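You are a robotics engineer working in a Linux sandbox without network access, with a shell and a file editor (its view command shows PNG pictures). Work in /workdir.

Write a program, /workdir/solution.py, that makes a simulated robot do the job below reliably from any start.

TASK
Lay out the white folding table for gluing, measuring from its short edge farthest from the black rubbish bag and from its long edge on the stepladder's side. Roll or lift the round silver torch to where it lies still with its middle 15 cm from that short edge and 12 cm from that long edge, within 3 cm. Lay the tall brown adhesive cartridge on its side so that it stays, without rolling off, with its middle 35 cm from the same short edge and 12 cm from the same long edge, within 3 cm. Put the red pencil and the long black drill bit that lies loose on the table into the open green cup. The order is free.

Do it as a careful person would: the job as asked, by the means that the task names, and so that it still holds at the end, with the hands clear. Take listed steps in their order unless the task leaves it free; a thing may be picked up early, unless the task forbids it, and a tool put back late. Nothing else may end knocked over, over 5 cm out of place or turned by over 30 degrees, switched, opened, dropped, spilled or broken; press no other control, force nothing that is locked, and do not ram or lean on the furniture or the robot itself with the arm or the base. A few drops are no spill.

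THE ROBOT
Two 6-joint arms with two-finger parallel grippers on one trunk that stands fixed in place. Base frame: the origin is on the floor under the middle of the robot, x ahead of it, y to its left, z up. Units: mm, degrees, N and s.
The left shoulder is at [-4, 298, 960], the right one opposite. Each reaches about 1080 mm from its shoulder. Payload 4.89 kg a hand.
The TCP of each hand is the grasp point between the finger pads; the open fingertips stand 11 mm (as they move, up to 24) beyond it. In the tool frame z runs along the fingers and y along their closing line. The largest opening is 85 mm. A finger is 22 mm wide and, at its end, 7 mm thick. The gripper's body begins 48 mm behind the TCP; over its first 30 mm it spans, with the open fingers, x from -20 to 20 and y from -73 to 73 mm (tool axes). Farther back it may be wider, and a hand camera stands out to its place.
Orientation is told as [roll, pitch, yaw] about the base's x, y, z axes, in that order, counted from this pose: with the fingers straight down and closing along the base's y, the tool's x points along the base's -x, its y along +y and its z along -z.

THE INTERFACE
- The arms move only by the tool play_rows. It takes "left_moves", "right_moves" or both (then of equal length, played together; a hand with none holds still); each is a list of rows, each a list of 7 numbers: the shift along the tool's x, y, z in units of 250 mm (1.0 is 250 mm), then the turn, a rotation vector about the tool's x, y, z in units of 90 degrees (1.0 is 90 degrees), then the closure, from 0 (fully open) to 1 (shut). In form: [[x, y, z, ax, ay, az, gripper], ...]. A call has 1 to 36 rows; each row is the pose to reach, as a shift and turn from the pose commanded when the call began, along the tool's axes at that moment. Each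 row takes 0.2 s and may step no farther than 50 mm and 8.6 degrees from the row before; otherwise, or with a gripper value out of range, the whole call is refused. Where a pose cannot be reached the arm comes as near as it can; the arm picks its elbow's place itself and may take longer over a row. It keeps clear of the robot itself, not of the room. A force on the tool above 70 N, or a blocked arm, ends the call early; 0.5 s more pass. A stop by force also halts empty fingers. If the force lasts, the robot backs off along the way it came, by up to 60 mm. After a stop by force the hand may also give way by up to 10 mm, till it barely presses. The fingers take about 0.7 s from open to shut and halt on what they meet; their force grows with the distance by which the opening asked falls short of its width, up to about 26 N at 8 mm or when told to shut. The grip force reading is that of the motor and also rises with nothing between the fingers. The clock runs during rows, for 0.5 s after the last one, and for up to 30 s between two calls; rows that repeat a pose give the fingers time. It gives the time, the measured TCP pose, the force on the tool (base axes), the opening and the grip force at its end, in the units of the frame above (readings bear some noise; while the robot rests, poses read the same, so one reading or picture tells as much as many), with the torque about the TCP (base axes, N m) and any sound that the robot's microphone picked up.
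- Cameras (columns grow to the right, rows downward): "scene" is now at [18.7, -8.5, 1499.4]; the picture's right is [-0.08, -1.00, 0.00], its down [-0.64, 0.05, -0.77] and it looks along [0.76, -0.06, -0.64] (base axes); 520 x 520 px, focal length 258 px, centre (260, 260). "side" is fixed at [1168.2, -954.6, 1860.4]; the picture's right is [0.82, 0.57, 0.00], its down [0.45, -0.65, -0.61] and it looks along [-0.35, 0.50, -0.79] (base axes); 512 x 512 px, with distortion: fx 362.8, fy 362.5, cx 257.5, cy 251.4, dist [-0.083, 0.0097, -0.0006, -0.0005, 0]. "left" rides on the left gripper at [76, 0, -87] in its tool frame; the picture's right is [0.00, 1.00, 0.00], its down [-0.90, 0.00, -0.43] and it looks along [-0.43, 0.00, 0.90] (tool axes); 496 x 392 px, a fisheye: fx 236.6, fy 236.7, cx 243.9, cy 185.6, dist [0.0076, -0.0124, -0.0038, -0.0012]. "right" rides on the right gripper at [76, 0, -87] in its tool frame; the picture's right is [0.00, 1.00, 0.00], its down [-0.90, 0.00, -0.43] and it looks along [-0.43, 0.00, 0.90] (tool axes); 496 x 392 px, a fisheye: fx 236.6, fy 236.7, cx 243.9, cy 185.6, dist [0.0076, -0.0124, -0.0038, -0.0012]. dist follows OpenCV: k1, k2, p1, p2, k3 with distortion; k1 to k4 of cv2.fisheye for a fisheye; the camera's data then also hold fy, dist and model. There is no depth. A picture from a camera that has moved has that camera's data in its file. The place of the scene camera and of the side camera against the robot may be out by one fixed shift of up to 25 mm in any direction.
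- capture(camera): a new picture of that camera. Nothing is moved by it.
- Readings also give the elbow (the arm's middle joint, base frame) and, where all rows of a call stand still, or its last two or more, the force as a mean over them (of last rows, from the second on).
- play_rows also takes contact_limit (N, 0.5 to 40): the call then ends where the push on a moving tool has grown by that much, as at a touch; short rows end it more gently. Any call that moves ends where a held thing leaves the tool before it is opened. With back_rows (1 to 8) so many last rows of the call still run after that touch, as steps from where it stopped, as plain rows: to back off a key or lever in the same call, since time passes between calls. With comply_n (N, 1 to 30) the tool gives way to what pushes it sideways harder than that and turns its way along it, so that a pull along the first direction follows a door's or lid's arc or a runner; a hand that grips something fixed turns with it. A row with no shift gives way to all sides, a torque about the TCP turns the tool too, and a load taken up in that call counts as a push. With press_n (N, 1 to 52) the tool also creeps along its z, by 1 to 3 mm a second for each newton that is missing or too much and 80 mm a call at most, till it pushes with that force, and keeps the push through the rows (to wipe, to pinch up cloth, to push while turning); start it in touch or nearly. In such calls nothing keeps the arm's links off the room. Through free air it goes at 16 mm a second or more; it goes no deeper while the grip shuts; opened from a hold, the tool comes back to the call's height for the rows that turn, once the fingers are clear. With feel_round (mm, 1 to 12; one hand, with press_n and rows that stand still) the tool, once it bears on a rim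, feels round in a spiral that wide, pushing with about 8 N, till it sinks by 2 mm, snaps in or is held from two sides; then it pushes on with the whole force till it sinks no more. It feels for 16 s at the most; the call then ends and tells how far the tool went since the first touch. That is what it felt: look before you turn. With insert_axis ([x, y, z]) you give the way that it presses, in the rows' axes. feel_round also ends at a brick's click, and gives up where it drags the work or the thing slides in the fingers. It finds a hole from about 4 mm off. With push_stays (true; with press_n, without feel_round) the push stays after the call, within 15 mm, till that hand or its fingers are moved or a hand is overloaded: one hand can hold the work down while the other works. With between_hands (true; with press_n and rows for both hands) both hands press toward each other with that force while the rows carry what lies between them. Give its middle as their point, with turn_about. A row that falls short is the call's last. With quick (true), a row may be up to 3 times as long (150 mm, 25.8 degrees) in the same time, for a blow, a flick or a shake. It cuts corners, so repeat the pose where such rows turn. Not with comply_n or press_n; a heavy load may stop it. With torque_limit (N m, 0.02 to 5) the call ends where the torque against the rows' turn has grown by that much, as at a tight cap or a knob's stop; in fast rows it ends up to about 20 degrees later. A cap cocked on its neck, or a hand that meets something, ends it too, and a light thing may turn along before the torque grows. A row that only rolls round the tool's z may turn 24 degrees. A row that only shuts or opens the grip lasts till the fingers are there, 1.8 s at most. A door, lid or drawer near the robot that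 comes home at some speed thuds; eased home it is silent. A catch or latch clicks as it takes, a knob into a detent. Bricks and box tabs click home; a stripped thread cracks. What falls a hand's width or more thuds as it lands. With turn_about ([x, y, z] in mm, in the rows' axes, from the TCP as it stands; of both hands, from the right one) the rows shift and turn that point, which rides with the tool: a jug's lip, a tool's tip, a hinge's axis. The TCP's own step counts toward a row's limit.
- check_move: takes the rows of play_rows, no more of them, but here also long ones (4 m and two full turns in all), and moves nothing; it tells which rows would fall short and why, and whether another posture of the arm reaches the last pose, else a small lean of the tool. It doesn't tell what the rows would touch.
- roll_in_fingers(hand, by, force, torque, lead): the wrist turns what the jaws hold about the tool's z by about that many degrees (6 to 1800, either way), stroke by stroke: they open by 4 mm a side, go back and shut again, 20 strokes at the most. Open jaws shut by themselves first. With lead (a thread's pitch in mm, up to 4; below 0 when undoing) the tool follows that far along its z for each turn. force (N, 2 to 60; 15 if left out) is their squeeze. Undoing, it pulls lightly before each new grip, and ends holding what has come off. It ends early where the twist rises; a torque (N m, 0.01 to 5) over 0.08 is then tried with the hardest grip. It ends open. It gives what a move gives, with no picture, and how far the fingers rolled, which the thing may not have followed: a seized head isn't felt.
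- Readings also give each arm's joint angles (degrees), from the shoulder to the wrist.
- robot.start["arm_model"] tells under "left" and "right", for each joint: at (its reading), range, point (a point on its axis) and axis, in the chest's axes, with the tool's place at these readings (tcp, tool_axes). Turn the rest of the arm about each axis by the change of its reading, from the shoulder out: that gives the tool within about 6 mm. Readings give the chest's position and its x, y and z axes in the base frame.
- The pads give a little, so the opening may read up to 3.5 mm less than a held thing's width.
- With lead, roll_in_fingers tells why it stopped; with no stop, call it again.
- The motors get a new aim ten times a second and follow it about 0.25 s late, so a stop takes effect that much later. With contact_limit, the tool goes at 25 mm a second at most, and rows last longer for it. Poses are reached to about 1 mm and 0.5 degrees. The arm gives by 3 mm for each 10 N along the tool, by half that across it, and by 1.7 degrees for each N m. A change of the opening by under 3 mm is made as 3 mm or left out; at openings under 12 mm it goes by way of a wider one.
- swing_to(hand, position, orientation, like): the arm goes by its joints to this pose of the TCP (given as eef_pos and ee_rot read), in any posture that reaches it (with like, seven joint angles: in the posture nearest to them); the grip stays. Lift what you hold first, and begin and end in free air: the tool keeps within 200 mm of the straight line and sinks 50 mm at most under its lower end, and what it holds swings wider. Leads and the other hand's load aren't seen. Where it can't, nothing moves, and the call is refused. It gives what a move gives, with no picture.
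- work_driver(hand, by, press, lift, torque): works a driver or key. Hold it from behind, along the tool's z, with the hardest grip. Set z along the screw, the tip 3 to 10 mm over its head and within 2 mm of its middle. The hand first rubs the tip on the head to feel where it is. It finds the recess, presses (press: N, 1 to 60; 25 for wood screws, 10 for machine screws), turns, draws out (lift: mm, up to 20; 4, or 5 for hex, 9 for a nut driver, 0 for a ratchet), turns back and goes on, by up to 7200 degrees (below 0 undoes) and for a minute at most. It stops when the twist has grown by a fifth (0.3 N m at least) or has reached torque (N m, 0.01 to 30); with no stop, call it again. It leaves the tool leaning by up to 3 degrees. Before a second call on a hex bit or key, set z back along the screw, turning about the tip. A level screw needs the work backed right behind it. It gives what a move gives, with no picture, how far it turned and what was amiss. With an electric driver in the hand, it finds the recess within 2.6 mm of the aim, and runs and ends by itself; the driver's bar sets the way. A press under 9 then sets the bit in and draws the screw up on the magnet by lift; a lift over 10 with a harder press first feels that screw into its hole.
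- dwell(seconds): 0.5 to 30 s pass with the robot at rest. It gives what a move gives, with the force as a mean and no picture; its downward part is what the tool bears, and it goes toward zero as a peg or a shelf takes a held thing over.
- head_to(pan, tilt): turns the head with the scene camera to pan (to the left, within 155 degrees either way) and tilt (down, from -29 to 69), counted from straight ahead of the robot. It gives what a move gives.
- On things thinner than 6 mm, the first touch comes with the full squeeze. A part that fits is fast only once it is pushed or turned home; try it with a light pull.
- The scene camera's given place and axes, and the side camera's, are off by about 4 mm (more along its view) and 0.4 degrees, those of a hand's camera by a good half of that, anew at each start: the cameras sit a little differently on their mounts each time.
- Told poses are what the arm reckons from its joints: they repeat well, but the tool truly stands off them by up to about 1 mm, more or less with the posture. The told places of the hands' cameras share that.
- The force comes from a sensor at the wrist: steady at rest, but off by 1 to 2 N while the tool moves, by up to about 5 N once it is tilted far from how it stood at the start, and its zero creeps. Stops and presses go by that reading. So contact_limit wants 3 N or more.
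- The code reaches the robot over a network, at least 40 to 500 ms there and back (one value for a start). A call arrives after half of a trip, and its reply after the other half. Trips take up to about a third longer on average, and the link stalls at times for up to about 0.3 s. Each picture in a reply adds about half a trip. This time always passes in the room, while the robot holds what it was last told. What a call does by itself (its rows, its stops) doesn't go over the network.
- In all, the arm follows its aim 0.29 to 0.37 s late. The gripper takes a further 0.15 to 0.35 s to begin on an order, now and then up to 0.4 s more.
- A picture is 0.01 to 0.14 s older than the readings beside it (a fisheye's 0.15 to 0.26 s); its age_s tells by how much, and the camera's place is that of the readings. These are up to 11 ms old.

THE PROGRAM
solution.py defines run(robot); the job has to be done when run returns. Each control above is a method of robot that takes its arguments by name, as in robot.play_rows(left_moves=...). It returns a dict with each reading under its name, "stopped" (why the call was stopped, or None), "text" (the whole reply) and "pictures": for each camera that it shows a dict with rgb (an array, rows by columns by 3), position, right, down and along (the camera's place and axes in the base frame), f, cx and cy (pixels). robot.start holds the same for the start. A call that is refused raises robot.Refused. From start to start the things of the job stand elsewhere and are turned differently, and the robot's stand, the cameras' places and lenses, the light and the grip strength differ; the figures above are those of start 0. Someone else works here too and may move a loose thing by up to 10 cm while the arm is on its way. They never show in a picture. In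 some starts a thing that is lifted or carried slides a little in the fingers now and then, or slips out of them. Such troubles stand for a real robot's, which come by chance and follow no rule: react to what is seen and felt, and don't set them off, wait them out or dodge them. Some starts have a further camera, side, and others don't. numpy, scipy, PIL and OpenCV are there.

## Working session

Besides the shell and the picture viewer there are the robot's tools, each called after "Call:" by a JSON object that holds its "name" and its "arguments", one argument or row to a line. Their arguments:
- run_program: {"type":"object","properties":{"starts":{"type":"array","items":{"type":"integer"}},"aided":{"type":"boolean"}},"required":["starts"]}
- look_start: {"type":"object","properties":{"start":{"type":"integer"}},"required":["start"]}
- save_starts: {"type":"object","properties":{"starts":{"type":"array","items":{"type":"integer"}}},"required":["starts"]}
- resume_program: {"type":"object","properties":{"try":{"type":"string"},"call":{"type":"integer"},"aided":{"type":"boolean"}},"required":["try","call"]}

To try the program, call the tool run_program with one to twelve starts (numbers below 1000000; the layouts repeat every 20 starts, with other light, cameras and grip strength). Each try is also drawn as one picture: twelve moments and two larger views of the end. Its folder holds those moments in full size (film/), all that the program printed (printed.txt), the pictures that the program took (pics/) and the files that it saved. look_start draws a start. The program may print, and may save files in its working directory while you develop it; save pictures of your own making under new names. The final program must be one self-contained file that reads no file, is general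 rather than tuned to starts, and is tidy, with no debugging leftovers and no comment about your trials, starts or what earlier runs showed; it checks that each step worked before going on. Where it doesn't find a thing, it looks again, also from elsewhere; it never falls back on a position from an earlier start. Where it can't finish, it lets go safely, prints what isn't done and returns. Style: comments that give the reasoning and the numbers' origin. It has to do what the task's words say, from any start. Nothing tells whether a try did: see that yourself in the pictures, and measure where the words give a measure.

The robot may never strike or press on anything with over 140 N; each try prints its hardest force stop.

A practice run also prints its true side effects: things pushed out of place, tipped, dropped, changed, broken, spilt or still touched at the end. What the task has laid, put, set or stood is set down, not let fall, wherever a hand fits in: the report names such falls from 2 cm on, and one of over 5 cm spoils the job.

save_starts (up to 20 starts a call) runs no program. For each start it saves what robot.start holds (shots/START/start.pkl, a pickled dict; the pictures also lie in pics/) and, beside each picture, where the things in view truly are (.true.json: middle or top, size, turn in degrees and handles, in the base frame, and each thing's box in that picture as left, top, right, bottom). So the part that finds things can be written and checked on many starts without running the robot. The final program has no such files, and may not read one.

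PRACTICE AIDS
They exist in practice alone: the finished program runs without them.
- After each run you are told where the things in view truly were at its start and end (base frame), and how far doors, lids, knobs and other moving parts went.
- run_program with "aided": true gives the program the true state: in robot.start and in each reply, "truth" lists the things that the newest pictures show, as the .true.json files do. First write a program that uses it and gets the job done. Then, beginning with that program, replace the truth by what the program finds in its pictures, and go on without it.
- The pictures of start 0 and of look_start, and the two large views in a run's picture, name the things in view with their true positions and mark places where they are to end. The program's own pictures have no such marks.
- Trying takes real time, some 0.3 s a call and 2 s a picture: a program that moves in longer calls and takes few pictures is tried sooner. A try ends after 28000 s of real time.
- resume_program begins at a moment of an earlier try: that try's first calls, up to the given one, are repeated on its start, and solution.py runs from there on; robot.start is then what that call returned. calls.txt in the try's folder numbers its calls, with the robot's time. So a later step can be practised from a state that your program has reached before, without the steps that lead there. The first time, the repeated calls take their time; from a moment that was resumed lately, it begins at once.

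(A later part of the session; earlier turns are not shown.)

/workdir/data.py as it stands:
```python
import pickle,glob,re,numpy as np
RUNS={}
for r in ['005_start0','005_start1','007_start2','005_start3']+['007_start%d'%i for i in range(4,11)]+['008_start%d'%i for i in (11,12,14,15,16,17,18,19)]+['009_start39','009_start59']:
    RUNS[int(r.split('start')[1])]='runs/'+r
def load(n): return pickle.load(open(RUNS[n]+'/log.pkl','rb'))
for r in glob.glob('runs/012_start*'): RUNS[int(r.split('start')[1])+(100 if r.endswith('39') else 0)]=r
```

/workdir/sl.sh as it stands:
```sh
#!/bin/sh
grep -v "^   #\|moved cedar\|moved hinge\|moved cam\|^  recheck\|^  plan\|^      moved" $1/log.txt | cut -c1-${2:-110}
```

Call:
{"name": "run_program", "arguments": {
  "starts": [21,22,23,25,26,27,28,31],
  "aided": true
}}

```text
start 21: the program ran to its end; ended at 449 s after 181 calls; force stops 0; side effects: none; picture: runs/015_start21/film.png
truly, at the start (base frame, mm): torch middle [743.0, 338.0, 902.0], turned 0.0 degrees; folding table top [894.0, -200.0, 880.0], turned -90.0 degrees; adhesive cartridge middle [877.0, -115.0, 1022.0], turned -135.0 degrees; carpenter pencil middle [628.0, -19.0, 883.0], turned -105.0 degrees; green parts cup middle [729.0, -50.0, 935.0], turned 92.0 degrees; twist drill bit middle [618.0, -449.0, 884.0], turned 97.0 degrees; cedar shim middle [710.0, -235.0, 884.0], turned 6.0 degrees; cedar shim middle [715.0, -275.0, 884.0], turned 9.0 degrees; lid middle [880.0, -215.0, 1120.0], turned -115.0 degrees; impact driver middle [730.0, -550.0, 1018.0], turned 10.0 degrees; plinth clip pack middle [755.0, -390.0, 896.0], turned 22.0 degrees; impact driver trigger middle [763.0, -544.0, 1025.0], slid to -0.0 (shut 0.0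, open 8.0); impact driver chuck middle [809.0, -536.0, 1071.0], turned to 0.0 degrees (shut 0.0, open 360.0)
truly, at the end (base frame, mm): torch middle [716.0, 263.0, 902.0], turned 0.0 degrees; folding table top [894.0, -200.0, 880.0], turned -90.0 degrees; adhesive cartridge middle [702.0, 53.0, 903.0], turned -115.0 degrees; carpenter pencil middle [628.0, -19.0, 883.0], turned -105.0 degrees; green parts cup middle [730.0, -49.0, 935.0], turned 93.0 degrees; twist drill bit middle [730.0, -50.0, 900.0], turned 47.0 degrees; impact driver middle [730.0, -550.0, 1018.0], turned 10.0 degrees; impact driver trigger middle [763.0, -544.0, 1025.0], slid to -0.0 (shut 0.0, open 8.0); impact driver chuck middle [809.0, -536.0, 1071.0], turned to 0.0 degrees (shut 0.0, open 360.0); impact driver battery middle [735.0, -549.0, 908.0], turned 10.0 degrees
truly, parts that move: impact driver trigger slides from 0 (shut) to 8 (open) mm: -0 at the start, -0 to -0 on the way, -0 at the end; impact driver chuck turns from 0 (shut) to 360 (open) degrees: 0 at the start, 0 to 0 on the way, 0 at the end; open hinge carton front flap turns from 0 (shut) to 120 (open) degrees: 62 at the start, 61.8 to 62 on the way, 61.8 at the end; impact driver direction switch slides from 0 (shut) to 7 (open) mm: 0 at the start, 0 to 0 on the way, 0 at the end; open hinge carton right flap turns from 0 (shut) to 120 (open) degrees: 92 at the start, 92 to 92 on the way, 92 at the end; impact driver battery release catch turns from 0 (shut) to 14 (open) degrees: -0 at the start, -0 to -0 on the way, -0 at the end; organizer right latch turns from 0 (shut) to 60 (open) degrees: 0 at the start, 0 to 0 on the way, 0 at the end; organizer left latch turns from 0 (shut) to 60 (open) degrees: 0 at the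 start, 0 to 0 on the way, 0 at the end
Trying again: the bit is not where it was.
Not in place: pencil.

start 22: the simulator could not run this start; take another

start 23: the program ran to its end; ended at 673 s after 341 calls; force stops 0; side effects: none; picture: runs/015_start23/film.png
truly, at the start (base frame, mm): torch middle [668.0, 228.0, 902.0], turned 0.0 degrees; folding table top [844.0, -200.0, 880.0], turned -90.0 degrees; adhesive cartridge middle [850.0, -101.0, 1022.0], turned -164.0 degrees; carpenter pencil middle [688.0, -164.0, 883.0], turned -20.0 degrees; green parts cup middle [685.0, 1.0, 935.0], turned 180.0 degrees; twist drill bit middle [566.0, -447.0, 884.0], turned 101.0 degrees; lid middle [830.0, -215.0, 1120.0], turned -115.0 degrees; cedar shim middle [665.0, -275.0, 884.0], turned 9.0 degrees; cedar shim middle [660.0, -235.0, 884.0], turned 6.0 degrees; impact driver middle [680.0, -550.0, 1018.0], turned 10.0 degrees; impact driver direction switch middle [691.0, -552.0, 1039.0], slid to 0.0 (shut 0.0, open 7.0); impact driver trigger middle [713.0, -544.0, 1025.0], slid to -0.0 (shut 0.0, open 8.0); impact driver chuck middle [759.0, -536.0, 1071.0], turned to 0.0 degrees (shut 0.0, open 360.0); plinth clip pack middle [705.0, -390.0, 896.0], turned 22.0 degrees; organizer left latch middle [807.0, -340.0, 957.0], turned to 0.0 degrees (shut 0.0, open 60.0); water bottle middle [830.0, -215.0, 1001.0], turned -115.0 degrees
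truly, at the end (base frame, mm): torch middle [670.0, 262.0, 902.0], turned 0.0 degrees; folding table top [844.0, -200.0, 880.0], turned -90.0 degrees; adhesive cartridge middle [650.0, 65.0, 904.0], turned 175.0 degrees; carpenter pencil middle [728.0, 1.0, 950.0], turned 134.0 degrees; green parts cup middle [726.0, 3.0, 935.0], turned 179.0 degrees; twist drill bit middle [726.0, 3.0, 900.0], turned 134.0 degrees; impact driver middle [680.0, -550.0, 1018.0], turned 10.0 degrees; impact driver trigger middle [713.0, -544.0, 1025.0], slid to -0.0 (shut 0.0, open 8.0); impact driver chuck middle [759.0, -536.0, 1071.0], turned to 0.0 degrees (shut 0.0, open 360.0); impact driver battery middle [685.0, -549.0, 908.0], turned 10.0 degrees; plinth clip pack middle [705.0, -390.0, 896.0], turned 22.0 degrees; impact driver battery release catch middle [744.0, -539.0, 908.0], turned to -0.0 degrees (shut 0.0, open 14.0); organizer right latch middle [802.0, -470.0, 957.0], turned to 0.0 degrees (shut 0.0, open 60.0)
truly, parts that move: impact driver direction switch slides from 0 (shut) to 7 (open) mm: 0 at the start, 0 to 0 on the way, 0 at the end; impact driver trigger slides from 0 (shut) to 8 (open) mm: -0 at the start, -0 to -0 on the way, -0 at the end; impact driver chuck turns from 0 (shut) to 360 (open) degrees: 0 at the start, 0 to 0 on the way, 0 at the end; organizer left latch turns from 0 (shut) to 60 (open) degrees: 0 at the start, 0 to 0 on the way, 0 at the end; impact driver battery release catch turns from 0 (shut) to 14 (open) degrees: -0 at the start, -0 to -0 on the way, -0 at the end; organizer right latch turns from 0 (shut) to 60 (open) degrees: 0 at the start, 0 to 0 on the way, 0 at the end; open hinge carton front flap turns from 0 (shut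) to 120 (open) degrees: 62 at the start, 61.7 to 62 on the way, 61.7 at the end; open hinge carton right flap turns from 0 (shut) to 120 (open) degrees: 92 at the start, 92 to 92 on the way, 92 at the end
Trying again: the pencil is not where it was.
Trying again: the cartridge is not where it was.
The table is laid out.

start 25: the simulator could not run this start; take another

start 26: the simulator could not run this start; take another

start 27: the program ran to its end; ended at 693 s after 352 calls; force stops 0; side effects: none; picture: runs/015_start27/film.png
truly, at the start (base frame, mm): torch middle [759.0, 388.0, 902.0], turned 0.0 degrees; folding table top [894.0, -150.0, 880.0], turned -90.0 degrees; adhesive cartridge middle [886.0, -62.0, 1022.0], turned 78.0 degrees; carpenter pencil middle [738.0, -114.0, 883.0], turned -20.0 degrees; green parts cup middle [759.0, 43.0, 935.0], turned -145.0 degrees; twist drill bit middle [625.0, -360.0, 884.0], turned -86.0 degrees
truly, at the end (base frame, mm): torch middle [716.0, 319.0, 902.0], turned -3.0 degrees; folding table top [894.0, -150.0, 880.0], turned -90.0 degrees; adhesive cartridge middle [696.0, 115.0, 904.0], turned 180.0 degrees; carpenter pencil middle [798.0, 15.0, 940.0], turned 65.0 degrees; green parts cup middle [791.0, 31.0, 935.0], turned -146.0 degrees; twist drill bit middle [792.0, 31.0, 900.0], turned -101.0 degrees; impact driver middle [730.0, -500.0, 1018.0], turned 10.0 degrees; impact driver trigger middle [763.0, -494.0, 1025.0], slid to -0.0 (shut 0.0, open 8.0); impact driver chuck middle [809.0, -486.0, 1071.0], turned to 0.0 degrees (shut 0.0, open 360.0); impact driver battery middle [735.0, -499.0, 908.0], turned 10.0 degrees
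truly, parts that move: impact driver trigger slides from 0 (shut) to 8 (open) mm: -0 at the start, -0 to -0 on the way, -0 at the end; impact driver chuck turns from 0 (shut) to 360 (open) degrees: 0 at the start, 0 to 0 on the way, 0 at the end; open hinge carton front flap turns from 0 (shut) to 120 (open) degrees: 62 at the start, 61.5 to 62 on the way, 61.5 at the end; impact driver direction switch slides from 0 (shut) to 7 (open) mm: 0 at the start, 0 to 0 on the way, 0 at the end; organizer left latch turns from 0 (shut) to 60 (open) degrees: 0 at the start, 0 to 0 on the way, 0 at the end; open hinge carton right flap turns from 0 (shut) to 120 (open) degrees: 92 at the start, 92 to 92 on the way, 92 at the end; impact driver battery release catch turns from 0 (shut) to 14 (open) degrees: -0 at the start, -0 to -0 on the way, -0 at the end; organizer right latch turns from 0 (shut) to 60 (open) degrees: 0 at the start, 0 to 0 on the way, 0 at the end
Trying again: the cartridge is not where it was.
The table is laid out.

start 28: the simulator could not run this start; take another

start 31: the program ran to its end; ended at 466 s after 208 calls; force stops 0; side effects: none; picture: runs/015_start31/film.png
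truly, at the start (base frame, mm): torch middle [831.0, 368.0, 902.0], turned 0.0 degrees; folding table top [894.0, -200.0, 880.0], turned -90.0 degrees; adhesive cartridge middle [924.0, -124.0, 1022.0], turned 107.0 degrees; carpenter pencil middle [738.0, -164.0, 883.0], turned -20.0 degrees; green parts cup middle [753.0, -28.0, 935.0], turned -113.0 degrees; twist drill bit middle [631.0, -447.0, 884.0], turned 95.0 degrees
truly, at the end (base frame, mm): torch middle [718.0, 267.0, 902.0], turned 0.0 degrees; folding table top [894.0, -200.0, 880.0], turned -90.0 degrees; adhesive cartridge middle [704.0, 60.0, 904.0], turned 71.0 degrees; carpenter pencil middle [752.0, -65.0, 950.0], turned -67.0 degrees; green parts cup middle [753.0, -67.0, 935.0], turned -112.0 degrees; twist drill bit middle [753.0, -67.0, 900.0], turned 113.0 degrees; impact driver middle [730.0, -550.0, 1018.0], turned 10.0 degrees; impact driver trigger middle [763.0, -544.0, 1025.0], slid to -0.0 (shut 0.0, open 8.0); impact driver chuck middle [809.0, -536.0, 1071.0], turned to 0.0 degrees (shut 0.0, open 360.0); impact driver battery middle [735.0, -549.0, 908.0], turned 10.0 degrees
truly, parts that move: impact driver trigger slides from 0 (shut) to 8 (open) mm: -0 at the start, -0 to -0 on the way, -0 at the end; impact driver chuck turns from 0 (shut) to 360 (open) degrees: 0 at the start, 0 to 0 on the way, 0 at the end; open hinge carton front flap turns from 0 (shut) to 120 (open) degrees: 62 at the start, 61.7 to 62 on the way, 61.7 at the end; impact driver direction switch slides from 0 (shut) to 7 (open) mm: 0 at the start, 0 to 0 on the way, 0 at the end; organizer left latch turns from 0 (shut) to 60 (open) degrees: 0 at the start, 0 to 0 on the way, 0 at the end;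 open hinge carton right flap turns from 0 (shut) to 120 (open) degrees: 92 at the start, 92 to 92 on the way, 92 at the end; impact driver battery release catch turns from 0 (shut) to 14 (open) degrees: -0 at the start, -0 to -0 on the way, -0 at the end; organizer right latch turns from 0 (shut) to 60 (open) degrees: 0 at the start, 0 to 0 on the way, 0 at the end
The table is laid out.
```

```bash
cd /workdir; ./sl.sh runs/015_start21 120; grep "^  plan" runs/015_start21/log.txt | tail -20
```

```text
  locate torch 41 q 0.85  at [740. 337. 899.] yaw 2 ERR -3 -1 2
  locate cartridge 41 q 0.73  at [ 877. -117. 1022.] yaw 0 ERR -0 -2 0
  locate pencil 41 q 0.94  at [626. -20. 884.] yaw -105 ERR -2 -1 0
  locate bit 41 q 0.78  at [ 616. -453.  884.] yaw 97 ERR -2 -4 -0
  locate cup 41 q 0.83  at [727. -53. 880.] yaw 2 ERR -2 -3 -0
  table [599. 414. 880.] goals [[716.0, 262.0], [712.0, 62.0]]
HANDLE torch left cost 1
  glance torch r 0.88 s 1.00 d 2 1 at [742. 336. 899.] yaw 1 ERR -1 -2 1
  glance torch r 0.81 s 0.99 d 5 1 at [743. 333. 899.] yaw 1 ERR -0 -5 1
  glance torch r 0.72 s 0.84 d 3 9 at [740. 333. 899.] yaw -6 ERR -3 -5 -6
  locate torch 3 q 0.76  at [715. 260. 899.] yaw 1 ERR -1 -3 1
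HANDLE bit right cost 19
  glance bit r 0.88 s 1.00 d 5 1 at [ 620. -449.  884.] yaw 97 ERR 2 0 0
  glance bit r 0.78 s 1.00 d 5 1 at [ 620. -451.  884.] yaw 98 ERR 2 -2 1
  glance bit r -0.03 s 0.98  None
Trying again: the bit is not where it was.
  incup bit None 
  locate bit 3 q 0.78  at [ 643. -528.  884.] yaw 97 ERR 3 -3 -0
HANDLE cartridge left cost 147
  glance cartridge r 0.91 s 1.00 d 2 0 at [ 875. -115. 1022.] yaw 0 ERR -2 -0 0
  glance cartridge r 0.85 s 0.72 d 0 0 at [ 877. -117. 1022.] yaw 0 ERR -0 -2 0
  glance cartridge r 0.53 s 0.36 d 0 0 at [ 877. -117. 1022.] yaw 0 ERR -0 -2 0
  locate cartridge 3 q 0.82  at [704.  49. 904.] yaw -25 ERR 2 -4 0
HANDLE bit right cost 66
  glance bit r 0.84 s 1.00 d 3 0 at [ 642. -526.  884.] yaw 97 ERR 2 -1 -0
  glance bit r 0.77 s 1.00 d 2 1 at [ 642. -526.  884.] yaw 98 ERR 2 -1 1
  glance bit r 0.62 s 1.00 d 1 1 at [ 642. -528.  884.] yaw 97 ERR 2 -3 0
  glance cup r 0.84 s 0.91 d 3 0 at [728. -56. 880.] yaw 2 ERR -1 -6 0
  glance cup r 0.75 s 0.84 d 1 1 at [727. -54. 880.] yaw 0 ERR -2 -4 -2
  locate cup 3 q 0.77  at [732. -50. 880.] yaw 3 ERR 2 -1 -0
  incup bit at [736. -55. 892.] yaw 42 ERR 6 -5 -5 [0.41 0.35 0.12]
  locate cup 3 q 0.83  at [732. -49. 880.] yaw 3 ERR 2 -0 -0
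  locate torch 3 q 0.78  at [715. 259. 899.] yaw 2 ERR -1 -4 2
  locate cartridge 3 q 0.82  at [704.  49. 904.] yaw -25 ERR 2 -4 0
Not in place: pencil.
  plan torch left cost 1 grip [-18.  -0.  11.] [ 0.  0. -1.] toolz [ 0.  0. -1.] put [120. 150.  19.] [1. 0. 0.] toolz [ 0.  0. -1.] 0.2s
  plan bit right cost 19 grip [52.  0. 23.] [-0.67  0.   -0.74] toolz [ 0.08 -0.66 -0.74] put [137. 464.  64.] [-0.32  0.3   0.9 ] toolz [-0.27  0.26 -0.93] 2.1s
  plan bit right cost 66 grip [47.  0. 24.] [-0.5   0.   -0.87] toolz [ 0.06 -0.5  -0.87] put [137. 464.  64.] [0.3  0.32 0.9 ] toolz [ 0.38  0.41 -0.83] 2.9s
  plan cartridge left cost 147 grip [-31.  -0.   8.] [-0.42  0.   -0.91] toolz [-0.   -0.91 -0.42] put [112. 354.  24.] [ 0.91 -0.42  0.  ] toolz [-0.48 -0.03 -0.88] 3.1s
  plan cartridge left cost 88 grip [-11.  -0.   8.] [-0.42  0.   -0.91] toolz [-0.   -0.91 -0.42] put [108. 358.  24.] [ 0.82 -0.57  0.  ] toolz [-0.35  0.24 -0.91] 2.4s
  plan bit right cost 66 grip [47.  0. 24.] [-0.5   0.   -0.87] toolz [ 0.06 -0.5  -0.87] put [137. 464.  64.] [0.3  0.32 0.9 ] toolz [ 0.38  0.41 -0.83] 3.1s
  plan bit right cost 66 grip [47.  0. 24.] [-0.5   0.   -0.87] toolz [ 0.06 -0.5  -0.87] put [137. 464.  64.] [0.3  0.32 0.9 ] toolz [ 0.38  0.41 -0.83] 3.0s
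  plan bit right cost 36 grip [40. -0. 23.] [-0.26  0.   -0.97] toolz [ 0.03 -0.26 -0.97] put [137. 464.  64.] [0.3  0.32 0.9 ] toolz [ 0.52  0.55 -0.66] 2.9s
  plan pencil None
  plan pencil None
  plan pencil None
  plan pencil None
  plan pencil None
  plan pencil None
  plan pencil None
  plan pencil None
```

View /workdir/runs/015_start21/film.png

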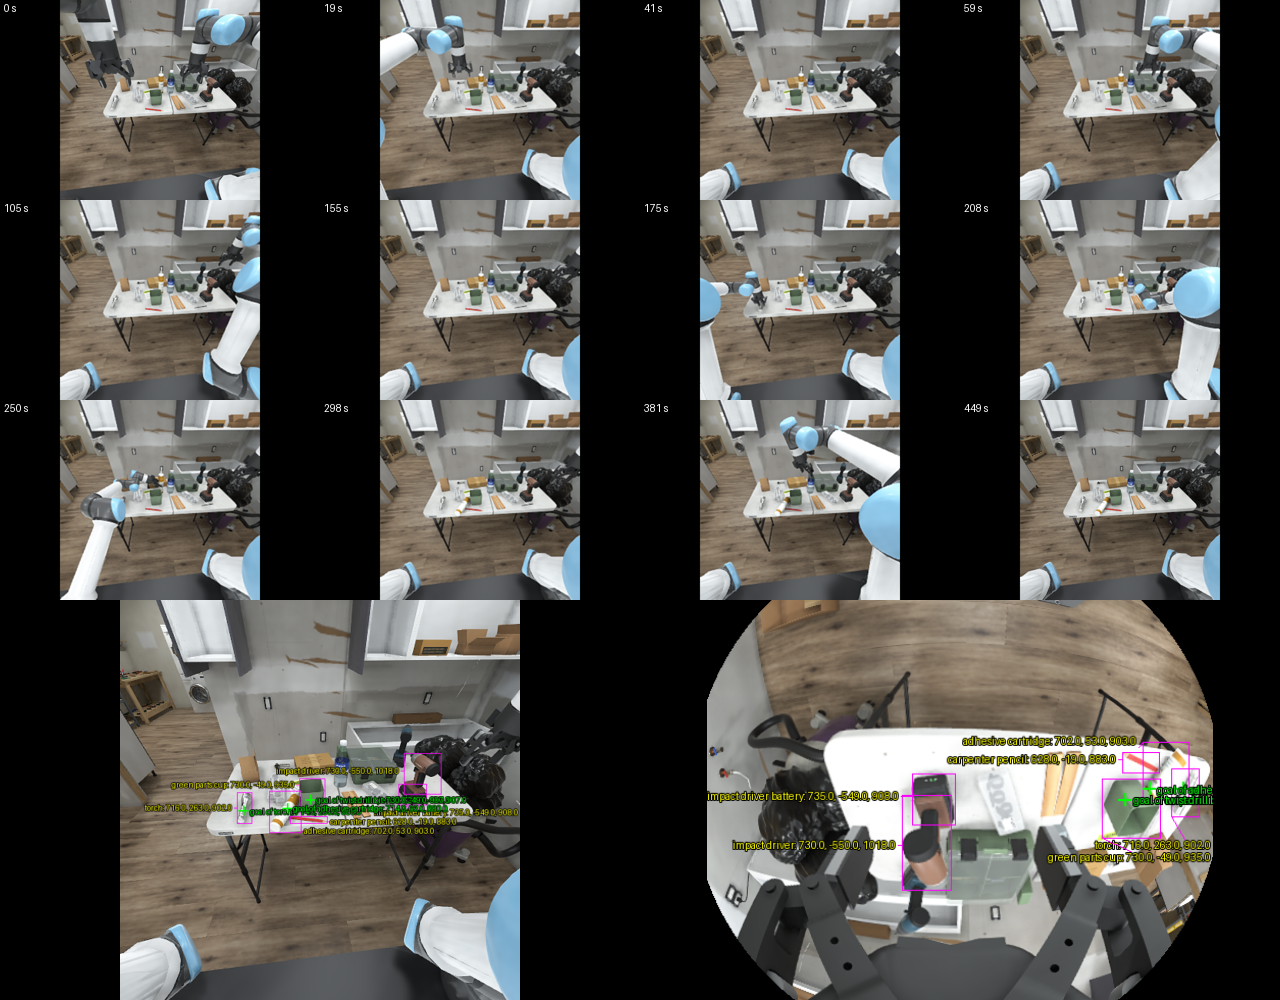

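```bash
cd /workdir && ls -la runs/ | tail -12; ls -la runs/015_start22 runs/015_start25 2>&1 | head -30; free -m; nproc; dmesg 2>/dev/null | tail -5; cat /sys/fs/cgroup/memory.events /sys/fs/cgroup/memory.max /sys/fs/cgroup/memory.peak 2>/dev/null; df -h /workdir | tail -1; du -sh runs
```

```text
drwxr-xr-x  4 agent agent 4096 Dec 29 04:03 013_start0
drwxr-xr-x  4 agent agent 4096 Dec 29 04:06 013_start10
drwxr-xr-x  4 agent agent 4096 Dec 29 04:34 014_start14
drwxr-xr-x  4 agent agent 4096 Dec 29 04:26 014_start19
drwxr-xr-x  4 agent agent 4096 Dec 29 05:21 015_start21
drwxr-xr-x  4 agent agent 4096 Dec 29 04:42 015_start22
drwxr-xr-x  4 agent agent 4096 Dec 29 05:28 015_start23
drwxr-xr-x  4 agent agent 4096 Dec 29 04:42 015_start25
drwxr-xr-x  4 agent agent 4096 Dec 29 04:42 015_start26
drwxr-xr-x  4 agent agent 4096 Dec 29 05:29 015_start27
drwxr-xr-x  4 agent agent 4096 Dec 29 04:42 015_start28
drwxr-xr-x  4 agent agent 4096 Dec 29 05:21 015_start31
runs/015_start22:
total 104
drwxr-xr-x  4 agent agent  4096 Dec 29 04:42 .
drwxr-xr-x 50 agent agent  4096 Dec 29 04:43 ..
drwxr-xr-x  2 agent agent  4096 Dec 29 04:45 .link
-rw-r--r--  1 agent agent     0 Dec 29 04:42 log.txt
drwxr-xr-x  2 agent agent  4096 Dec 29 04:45 pics
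-rw-r--r--  1 agent agent     0 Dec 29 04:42 printed.txt
-rw-r--r--  1 agent agent 86105 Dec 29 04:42 solution.py

runs/015_start25:
total 104
drwxr-xr-x  4 agent agent  4096 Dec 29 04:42 .
drwxr-xr-x 50 agent agent  4096 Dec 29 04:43 ..
drwxr-xr-x  2 agent agent  4096 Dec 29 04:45 .link
-rw-r--r--  1 agent agent     0 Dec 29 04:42 log.txt
drwxr-xr-x  2 agent agent  4096 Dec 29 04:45 pics
-rw-r--r--  1 agent agent     0 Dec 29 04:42 printed.txt
-rw-r--r--  1 agent agent 86105 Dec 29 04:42 solution.py
               total        used        free      shared  buff/cache   available
Mem:            3984         353        3544          13         310        3630
Swap:              0           0           0
2
/dev/vda        252G  3.9G   78G   5% /
2.1G	runs
```

```bash
cd /workdir && for s in 23 27 31; do echo == $s; ./sl.sh runs/015_start$s 100 | grep -v "^  glance.*r 0.[6-9]" ; done
```

```text
== 23
  locate torch 43 q 0.82  at [666. 229. 899.] yaw 2 ERR -2 1 2
  locate cartridge 43 q 0.71  at [ 849. -100. 1022.] yaw 0 ERR -1 1 0
  locate pencil 43 q 0.95  at [ 687. -164.  884.] yaw -20 ERR -1 0 -0
  locate bit 43 q 0.76  at [ 566. -448.  884.] yaw 102 ERR -0 -1 1
  locate cup 43 q 0.82  at [685.   1. 880.] yaw 89 ERR -0 0 -1
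  table [552. 414. 880.] goals [[668.0, 262.0], [664.0, 62.0]]
HANDLE torch left cost 1
  locate torch 3 q 0.74  at [666. 262. 899.] yaw 2 ERR -4 -0 2
HANDLE bit right cost 8
  locate cup 3 q 0.85  at [682.   2. 880.] yaw -0 ERR -2 -0 -0
  incup bit at [682.   2. 892.] yaw 138 ERR -2 -0 3 [0.23 0.65 0.29]
HANDLE pencil left cost 12
  glance pencil r 0.00 s 1.00  None
Trying again: the pencil is not where it was.
  incup pencil None 
  locate pencil 3 q 0.90  at [ 758. -117.  884.] yaw -24 ERR 1 -1 0
HANDLE cup left cost 64
  locate cup 3 q 0.71  at [798.  -3. 880.] yaw 0 ERR 1 -0 0
HANDLE pencil left cost 15
  locate cup 3 q 0.65  at [798.  -3. 880.] yaw -2 ERR 2 0 -1
  incup pencil at [800.  -8. 951.] yaw -49 ERR 2 -2 -3 [0.7  0.67 0.54]
HANDLE cartridge left cost 153
  glance cartridge r 0.40 s 1.00 d 4 0 at [ 851. -103. 1022.] yaw 0 ERR 1 -2 0
  glance cartridge r 0.07 s 1.00  None
Trying again: the cartridge is not where it was.
  locate cartridge 3 q 0.06 REJECT at [895. -34. 904.] yaw -107 ERR 45 67 -33
  locate cartridge 45 q 0.68  at [ 850. -100. 1022.] yaw 0 ERR 0 1 0
HANDLE cartridge right cost 156
  locate cartridge 3 q 0.91  at [648.  65. 904.] yaw -95 ERR -2 -0 -0
HANDLE cup right cost 28
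  locate cup 3 q 0.75  at [724.   4. 880.] yaw -1 ERR -2 1 -0
  incup pencil at [729.   2. 951.] yaw -44 ERR 1 1 2 [0.72 0.65 0.54]
  locate cup 3 q 0.77  at [723.   4. 880.] yaw -1 ERR -3 1 -0
  incup pencil at [729.   2. 951.] yaw -44 ERR 1 1 2 [0.77 0.72 0.57]
  locate torch 3 q 0.80  at [667. 262. 899.] yaw 1 ERR -3 0 1
  locate cartridge 3 q 0.88  at [648.  64. 904.] yaw -95 ERR -2 -1 0
The table is laid out.
== 27
  locate torch 43 q 0.84  at [757. 390. 899.] yaw 3 ERR -2 2 3
  locate cartridge 43 q 0.71  at [ 887.  -62. 1022.] yaw 0 ERR 1 -0 0
  locate pencil 43 q 0.94  at [ 738. -114.  884.] yaw -20 ERR 0 0 -0
  locate bit 43 q 0.73  at [ 627. -360.  884.] yaw 94 ERR 2 -0 0
  locate cup 43 q 0.83  at [759.  43. 880.] yaw 35 ERR 0 0 -0
  table [601. 468. 880.] goals [[718.0, 315.0], [714.0, 115.0]]
HANDLE torch left cost 1
  locate torch 3 q 0.72  at [716. 317. 899.] yaw 2 ERR -1 1 1
HANDLE bit right cost 12
  locate cup 3 q 0.80  at [758.  46. 880.] yaw 36 ERR -1 2 -0
  incup bit at [758.  46. 892.] yaw 81 ERR -1 2 -0 [0.13 0.64 0.37]
HANDLE pencil left cost 11
  locate cup 3 q 0.77  at [760.  44. 880.] yaw 36 ERR 1 1 -0
  incup pencil at [767.  27. 940.] yaw -112 ERR 1 -1 2 [0.76 0.76 0.78]
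HANDLE cup left cost 53
  locate cup 3 q 0.77  at [815.  20. 880.] yaw 35 ERR 0 2 -0
  incup pencil at [821.   3. 940.] yaw -113 ERR -1 1 2 [0.77 0.74 0.82]
HANDLE cartridge left cost 125
  glance cartridge r 0.43 s 1.00 d 2 0 at [ 887.  -64. 1022.] yaw 0 ERR 1 -2 0
  glance cartridge r 0.19 s 1.00  None
Trying again: the cartridge is not where it was.
  locate cartridge 3 q 0.09 REJECT at [723. 102. 904.] yaw 31 ERR -163 164 43
  locate cartridge 45 q 0.58  at [ 887.  -62. 1022.] yaw 0 ERR 1 0 0
HANDLE cartridge left cost 142
  glance cartridge r 0.47 s 1.00 d 1 0 at [ 888.  -63. 1022.] yaw 0 ERR 2 -1 0
  glance cartridge r 0.40 s 1.00 d 2 0 at [ 888.  -63. 1022.] yaw 0 ERR 2 -1 0
  glance cartridge r 0.24 s 0.65  None
  locate cartridge 3 q 0.89  at [693. 160. 904.] yaw -90 ERR 1 -1 -0
HANDLE cartridge left cost 109
  locate cartridge 3 q 0.87  at [697. 117. 904.] yaw 90 ERR 1 2 0
HANDLE cup left cost 21
  locate cup 3 q 0.78  at [791.  32. 880.] yaw 35 ERR 0 1 1
  incup pencil at [798.  15. 940.] yaw -113 ERR -0 0 2 [0.79 0.73 0.75]
  locate cup 3 q 0.77  at [791.  33. 880.] yaw 35 ERR -0 2 1
  incup pencil at [797.  15. 940.] yaw -113 ERR -1 0 2 [0.74 0.74 0.76]
  locate torch 3 q 0.77  at [715. 321. 899.] yaw -1 ERR -1 2 2
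  locate cartridge 3 q 0.87  at [696. 119. 904.] yaw 90 ERR 0 4 0
The table is laid out.
== 31
  locate torch 42 q 0.87  at [829. 369. 899.] yaw 3 ERR -2 1 3
  locate cartridge 42 q 0.64  at [ 924. -124. 1022.] yaw 0 ERR 0 0 0
  locate pencil 42 q 0.95  at [ 737. -163.  884.] yaw -20 ERR -1 1 -0
  locate bit 42 q 0.74  at [ 630. -446.  884.] yaw 95 ERR -1 1 0
  locate cup 42 q 0.83  at [752. -27. 880.] yaw 67 ERR -1 1 0
  table [600. 418. 880.] goals [[716.0, 266.0], [712.0, 66.0]]
HANDLE torch left cost 2
  locate torch 3 q 0.71  at [717. 268. 899.] yaw 1 ERR -1 1 1
HANDLE bit right cost 41
  locate cup 3 q 0.82  at [753. -28. 880.] yaw 67 ERR -0 0 -0
  incup bit at [753. -28. 892.] yaw 112 ERR -0 0 -0 [0.15 0.32 0.29]
HANDLE pencil right cost 11
  locate cup 3 q 0.76  at [753. -27. 880.] yaw 68 ERR -0 1 1
  incup pencil at [753. -22. 951.] yaw 110 ERR 1 4 -3 [0.57 0.63 0.6 ]
HANDLE cup right cost 20
  locate cup 3 q 0.75  at [752. -66. 880.] yaw 67 ERR -1 1 -1
  incup pencil at [753. -61. 951.] yaw 110 ERR 1 4 -3 [0.53 0.58 0.6 ]
HANDLE cartridge left cost 89
  glance cartridge r 0.54 s 0.90 d 5 0 at [ 924. -128. 1022.] yaw 0 ERR -0 -4 0
  locate cartridge 3 q 0.89  at [706.  59. 904.] yaw -20 ERR 2 -1 -1
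  locate cup 3 q 0.73  at [753. -67. 880.] yaw 67 ERR 0 0 -1
  incup pencil at [749. -63. 951.] yaw 115 ERR -3 2 2 [0.34 0.63 0.62]
  locate torch 3 q 0.77  at [718. 267. 899.] yaw 0 ERR 0 -0 0
  locate cartridge 3 q 0.87  at [705.  59. 904.] yaw -20 ERR 1 -1 -1
The table is laid out.
```

```bash
cd /workdir && cat dm.py vb.py; grep -n "capture.*cartridge\|Trying" runs/015_start23/log.txt | head; sed -n '/^HANDLE cartridge/,$p' runs/015_start27/log.txt | grep -v "sweep\|^  plan\|recheck" | cut -c1-170 | grep -v " [2-9]r .* o 85" | head -90
```

```text
# draw marks: dm.py run name idx...
from vb import *
import pickle
L=pickle.load(open(sys.argv[1]+'/log.pkl','rb')); name=sys.argv[2]; ims=[]
for i in map(int,sys.argv[3:]):
    v=mkview(L[i]); m=LOOKS[name][0]; p=refine(m,L[i]['poses'][name],[v]); gs=m(p[None],v.eye)
    a=np.clip(np.nan_to_num(v.rgb[...,::-1])*220,0,255).astype(np.uint8); b=cv2.cvtColor(((np.nan_to_num(v.cues[gs[0].cue])+1)*127).astype(np.uint8),cv2.COLOR_GRAY2BGR)
    for g in gs:
        for q in v.project(g.points[0]): cv2.circle(b,tuple(np.round(q).astype(int).tolist()),1,(0,200,0) if g.weight>0 else (0,0,255),-1)
    ag,sh=agreement(m,p[None],[v]); cv2.putText(b,'%d r%.2f'%(i,ag[0,0]/sh[0,0]),(30,290),0,.6,(0,255,255),2)
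    ims.append(np.vstack([a[:300,40:450],b[:300,40:450]]))
cv2.imwrite('v/a.png',np.hstack(ims))
import numpy as np,cv2,sys,time
G={}
exec(''.join(open(f'/workdir/src/{f}.py').read() for f in ('a_head','b_things','c_arm','d_view','d_find','e_clutter','e_plan')),G); globals().update(G)
from data import *
import geo
NAMES={'torch':'torch','adhesive cartridge':'cartridge','carpenter pencil':'pencil','twist drill bit':'bit','green parts cup':'cup'}
CAMAX=np.array([[0,1,0],[-.9,0,-.43],[-.43,0,.9]]); CAMAX=unit(CAMAX)
def mkview(l):
    p=l['picture']; A=np.array([p['right'],p['down'],p['along']]); T=np.eye(4); T[:3,:3]=A.T@CAMAX; T[:3,3]=p['position']-T[:3,:3]@CAMERA
    return View(p,T,l['opening'])
def true_pose(t,name):
    c=np.array(t['centre'],float)
    if name=='cup': return upright(c[0],c[1],TOP,t['yaw'])
    if name=='cartridge':
        if t['tilt']<20: return shift([c[0],c[1],TOP+142.5])@turn(Y,-90)
        return upright(c[0],c[1],c[2],t['yaw']-90)
    return upright(c[0],c[1],c[2],t['yaw'])
def truths(L,upto):
    T={}
    for l in L[:upto+1]:
        for t in l['truth'] or []:
            if t['name'] in NAMES: T[NAMES[t['name']]]=t
    return T
def true_table(n):
    tx,ty=geo.table(n%20); return Table(np.array([tx-300,ty+613]),X,-Y)
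174:Trying again: the pencil is not where it was.
270:   #190 capture left pic 78 glance cartridge
273:   #192 capture left pic 79 glance cartridge
276:Trying again: the cartridge is not where it was.
377:   #288 capture right pic 125 glance cartridge
380:   #290 capture right pic 126 glance cartridge
383:   #292 capture right pic 127 glance cartridge
HANDLE cartridge left cost 125
   #175 356.8 left 24r [788.0, 56.8, 1135.6] [-25.1, -18.5, 4.6] F [-1.5, -1.3, -0.4] o 67.2   
   #176 361.5 left 18r [857.2, 21.1, 1069.7] [-0.2, 54.8, 109.7] F [-2.7, -0.7, -1.7] o 67.2   
   #177 capture left pic 73 glance cartridge
  glance cartridge r 0.43 s 1.00 d 2 0 at [ 887.  -64. 1022.] yaw 0 ERR 1 -2 0
   #178 365.1 left 5r [870.6, -18.5, 1040.7] [-0.3, 54.8, 109.6] F [-2.8, -0.6, -1.3] o 67.2 5  
   #179 capture left pic 74 glance cartridge
  glance cartridge r 0.19 s 1.00  None
   #180 367.3 left 4r [856.0, 19.3, 1070.0] [0.0, 55.3, 110.3] F [-2.8, -1.6, -1.6] o 67.2   
Trying again: the cartridge is not where it was.
   #181 372.6 left 22r [457.3, 504.7, 1236.1] [-0.2, -15.1, 0.0] F [0.1, -1.2, 0.2] o 85.2   
   #182 377.4 right 19r [781.8, -134.0, 1219.7] [0.0, 25.1, 119.8] F [-0.9, 0.9, -1.3] o 85.2   
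   #183 capture right pic 75 look_round
   #184 381.3 right 12r [844.8, -62.3, 1220.7] [-0.2, 25.0, 180.0] F [0.3, 0.0, -1.2] o 85.2   
   #185 capture right pic 76 look_round
   #187 capture right pic 77 look_round
  locate cartridge 3 q 0.09 REJECT at [723. 102. 904.] yaw 31 ERR -163 164 43
   #188 394.0 right 23r [493.7, -438.8, 1235.8] [-6.4, -13.5, 22.6] F [0.3, 0.6, 0.1] o 85.2   
   #226 437.2 left 13r [455.8, 503.0, 1234.6] [-0.4, -15.0, -0.1] F [0.4, -0.9, 0.9] o 85.2   
   #227 440.5 right 12r [626.7, -741.9, 1208.0] [-0.3, -9.8, 0.1] F [0.2, 0.6, -0.4] o 85.2   
  locate cartridge 45 q 0.58  at [ 887.  -62. 1022.] yaw 0 ERR 1 0 0
HANDLE cartridge left cost 142
   #275 509.2 right 14r [455.1, -504.4, 1235.0] [-0.1, -15.1, 0.2] F [-0.1, 0.4, -1.1] o 85.2   
   #276 516.4 left 26r [814.8, 3.6, 1088.7] [-0.6, 65.0, 139.6] F [-2.1, -1.8, -1.0] o 67.2   
   #277 capture left pic 120 glance cartridge
  glance cartridge r 0.47 s 1.00 d 1 0 at [ 888.  -63. 1022.] yaw 0 ERR 2 -1 0
   #278 520.1 left 5r [847.2, -27.8, 1067.2] [0.3, 65.2, 140.4] F [-2.8, -1.6, -0.9] o 67.2 5  
   #279 capture left pic 121 glance cartridge
  glance cartridge r 0.40 s 1.00 d 2 0 at [ 888.  -63. 1022.] yaw 0 ERR 2 -1 0
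   #280 523.7 left 5r [881.8, -58.0, 1045.8] [0.3, 65.2, 140.4] F [-2.4, -1.8, -1.1] o 67.2 5  
      moved hinge mounting plate [909.0, -275.0, 889.0] -> [972.0, -277.0, 889.0] -87.0 0
   #281 capture left pic 122 glance cartridge
  glance cartridge r 0.24 s 0.65  None
   #282 526.3 left 3r [881.6, -58.1, 1046.1] [-0.1, 65.2, 140.0] F [-2.6, -1.8, -0.6] o 47.5   
   #283 538.4 left 36r [696.3, 93.0, 973.9] [-16.5, -24.8, 96.9] F [0.8, -1.8, 2.1] o 46.8   
      moved cartridge [886.0, -62.0, 1022.0] -> [703.0, 160.0, 947.0] 7.0 72
   #284 539.7 left 2r [695.4, 90.8, 952.1] [-16.4, -24.5, 96.7] F [1.2, -1.7, 2.0] o 46.5   
      moved cartridge [703.0, 160.0, 947.0] -> [701.0, 160.0, 932.0] 3.0 79
   #285 542.2 left 4r [695.5, 91.6, 918.6] [-16.2, -24.1, 96.7] F [1.6, -1.8, 1.3] o 46.5 5  
      moved cartridge [701.0, 160.0, 932.0] -> [699.0, 161.0, 908.0] 0.0 88
   #286 544.1 left 7r [695.8, 91.8, 913.0] [-16.6, -23.6, 96.6] F [1.1, -1.3, -1.0] o 46.5 3 STOP stopped in row 6 (left hand): the force on the tool changed  
   #287 546.1 left 3r [696.0, 91.9, 913.3] [-16.4, -23.1, 97.1] F [0.9, -0.9, 1.8] o 58.8   
      moved cartridge [699.0, 161.0, 908.0] -> [697.0, 161.0, 904.0] 0.0 90
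   #288 548.2 left 6r [696.4, 91.7, 983.2] [-16.4, -23.1, 97.1] F [1.0, -1.0, 1.0] o 58.8   
      moved cartridge [697.0, 161.0, 904.0] -> [692.0, 161.0, 904.0] 0.0 90
   #289 551.4 left 11r [607.0, 74.8, 1219.7] [0.0, 9.8, 89.8] F [-0.3, -0.2, -0.2] o 84.8   
   #290 capture left pic 123 look_round
   #291 554.1 left 6r [688.5, 148.0, 1219.6] [0.2, 24.8, 90.1] F [-1.3, -0.4, -0.9] o 84.8   
   #292 capture left pic 124 look_round
   #293 557.0 left 7r [607.8, 247.1, 1219.2] [-0.2, 25.1, 90.0] F [-0.7, -0.5, -0.8] o 84.8   
   #294 capture left pic 125 look_round
  locate cartridge 3 q 0.89  at [693. 160. 904.] yaw -90 ERR 1 -1 -0
HANDLE cartridge left cost 109
   #295 570.6 left 23r [678.4, 212.0, 1035.1] [17.4, 11.0, -58.6] F [0.6, -0.8, 1.5] o 66.8   
   #296 572.5 left 5r [691.0, 206.4, 1001.5] [16.7, 23.8, -83.0] F [1.1, -1.2, 1.9] o 66.8   
   #297 capture left pic 126 glance cartridge
  glance cartridge r 0.86 s 0.69 d 0 0 at [693. 160. 904.] yaw -90 ERR 1 -1 -0
   #298 576.0 left 5r [691.0, 206.5, 955.7] [16.3, 24.4, -83.1] F [0.9, -1.3, 1.5] o 66.8 5  
   #299 capture left pic 127 glance cartridge
  glance cartridge r 0.88 s 0.46 d 0 0 at [693. 160. 904.] yaw -90 ERR 1 -1 -0
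   #300 579.4 left 4r [690.9, 206.6, 911.3] [16.3, 24.4, -83.1] F [1.1, -1.3, 1.6] o 66.8 5  
   #301 capture left pic 128 glance cartridge
  glance cartridge r 0.76 s 0.35 d 0 0 at [693. 160. 904.] yaw -90 ERR 1 -1 -0
   #302 582.8 left 3r [690.7, 206.5, 911.6] [16.7, 24.2, -83.0] F [0.6, -1.6, 1.2] o 47.5   
   #303 593.7 left 36r [666.4, 104.0, 968.1] [-8.9, 15.6, 63.7] F [-0.9, -0.1, -4.4] o 47.5   
      moved cartridge [692.0, 161.0, 904.0] -> [685.0, 146.0, 965.0] 161.0 81
   #304 596.2 left 8r [698.1, 69.3, 951.2] [-0.2, 25.0, 90.2] F [-1.6, -0.6, -4.2] o 47.5   
      moved cartridge [685.0, 146.0, 965.0] -> [698.0, 115.0, 941.0] 180.0 91
   #305 598.7 left 4r [697.6, 69.2, 919.2] [0.4, 25.0, 90.4] F [-1.5, -0.5, -4.6] o 47.5 5  
      moved cartridge [698.0, 115.0, 941.0] -> [697.0, 115.0, 909.0] 180.0 91
   #306 600.6 left 7r [698.0, 69.7, 913.5] [0.4, 24.6, 89.9] F [-1.4, -0.8, -3.3] o 47.5 3 STOP stopped in row 6 (left hand): the force on the tool changed  
      moved cartridge [697.0, 115.0, 909.0] -> [698.0, 115.0, 904.0] 180.0 90
   #307 602.5 left 3r [697.9, 69.5, 913.5] [-0.1, 25.2, 89.8] F [-2.1, -1.0, -0.7] o 58.8   
      moved cartridge [698.0, 115.0, 904.0] -> [692.0, 115.0, 904.0] 180.0 90
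   #308 604.7 left 6r [697.8, 69.1, 984.1] [-0.1, 25.1, 89.7] F [-1.0, -0.8, -1.6] o 58.8   
   #309 608.7 left 13r [608.2, 75.3, 1219.9] [0.2, 10.2, 90.0] F [-0.3, 0.0, -0.3] o 85.2   
   #310 capture left pic 129 look_round
   #312 capture left pic 130 look_round
   #314 capture left pic 131 look_round
  locate cartridge 3 q 0.87  at [697. 117. 904.] yaw 90 ERR 1 2 0
HANDLE cup left cost 21
   #315 623.3 left 23r [725.6, 125.0, 1130.5] [-5.1, -8.8, -64.5] F [-0.7, -0.1, 0.1] o 23.2   
   #316 626.7 left 12r [785.8, 61.8, 1084.4] [3.9, 0.1, -144.8] F [-0.6, -0.6, 0.4] o 23.2   
   #317 capture left pic 132 glance cup
  glance cup r 0.79 s 0.95 d 1 1 at [816.  20. 880.] yaw 34 ERR 1 2 -1
   #318 630.1 left 5r [787.0, 62.1, 1039.0] [3.8, 0.1, -146.2] F [-0.4, -0.6, 0.5] o 23.2 5  
   #319 capture left pic 133 glance cup
  glance cup r 0.76 s 0.89 d 1 0 at [815.  18. 880.] yaw 35 ERR -0 0 0
   #320 633.6 left 4r [786.0, 60.6, 994.5] [4.1, -0.3, -144.7] F [0.6, 0.2, 1.0] o 23.2 5  
   #321 capture left pic 134 glance cup
```

```bash
cd /workdir && python dm.py runs/015_start27 cartridge 73 74 122 75 && cp v/a.png v/a1.png && python dm.py runs/015_start27 cartridge 76 77 && cp v/a.png v/a2.png && python dm.py runs/015_start23 cartridge 78 79 && python -c "
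import cv2,numpy as np
cv2.imwrite('v/a2.png',np.hstack([cv2.imread('v/a2.png'),cv2.imread('v/a.png')]))"; ls -la v/a1.png v/a2.png
```

```text
-rw-r--r-- 1 agent agent 742935 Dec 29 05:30 v/a1.png
-rw-r--r-- 1 agent agent 731724 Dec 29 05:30 v/a2.png
```

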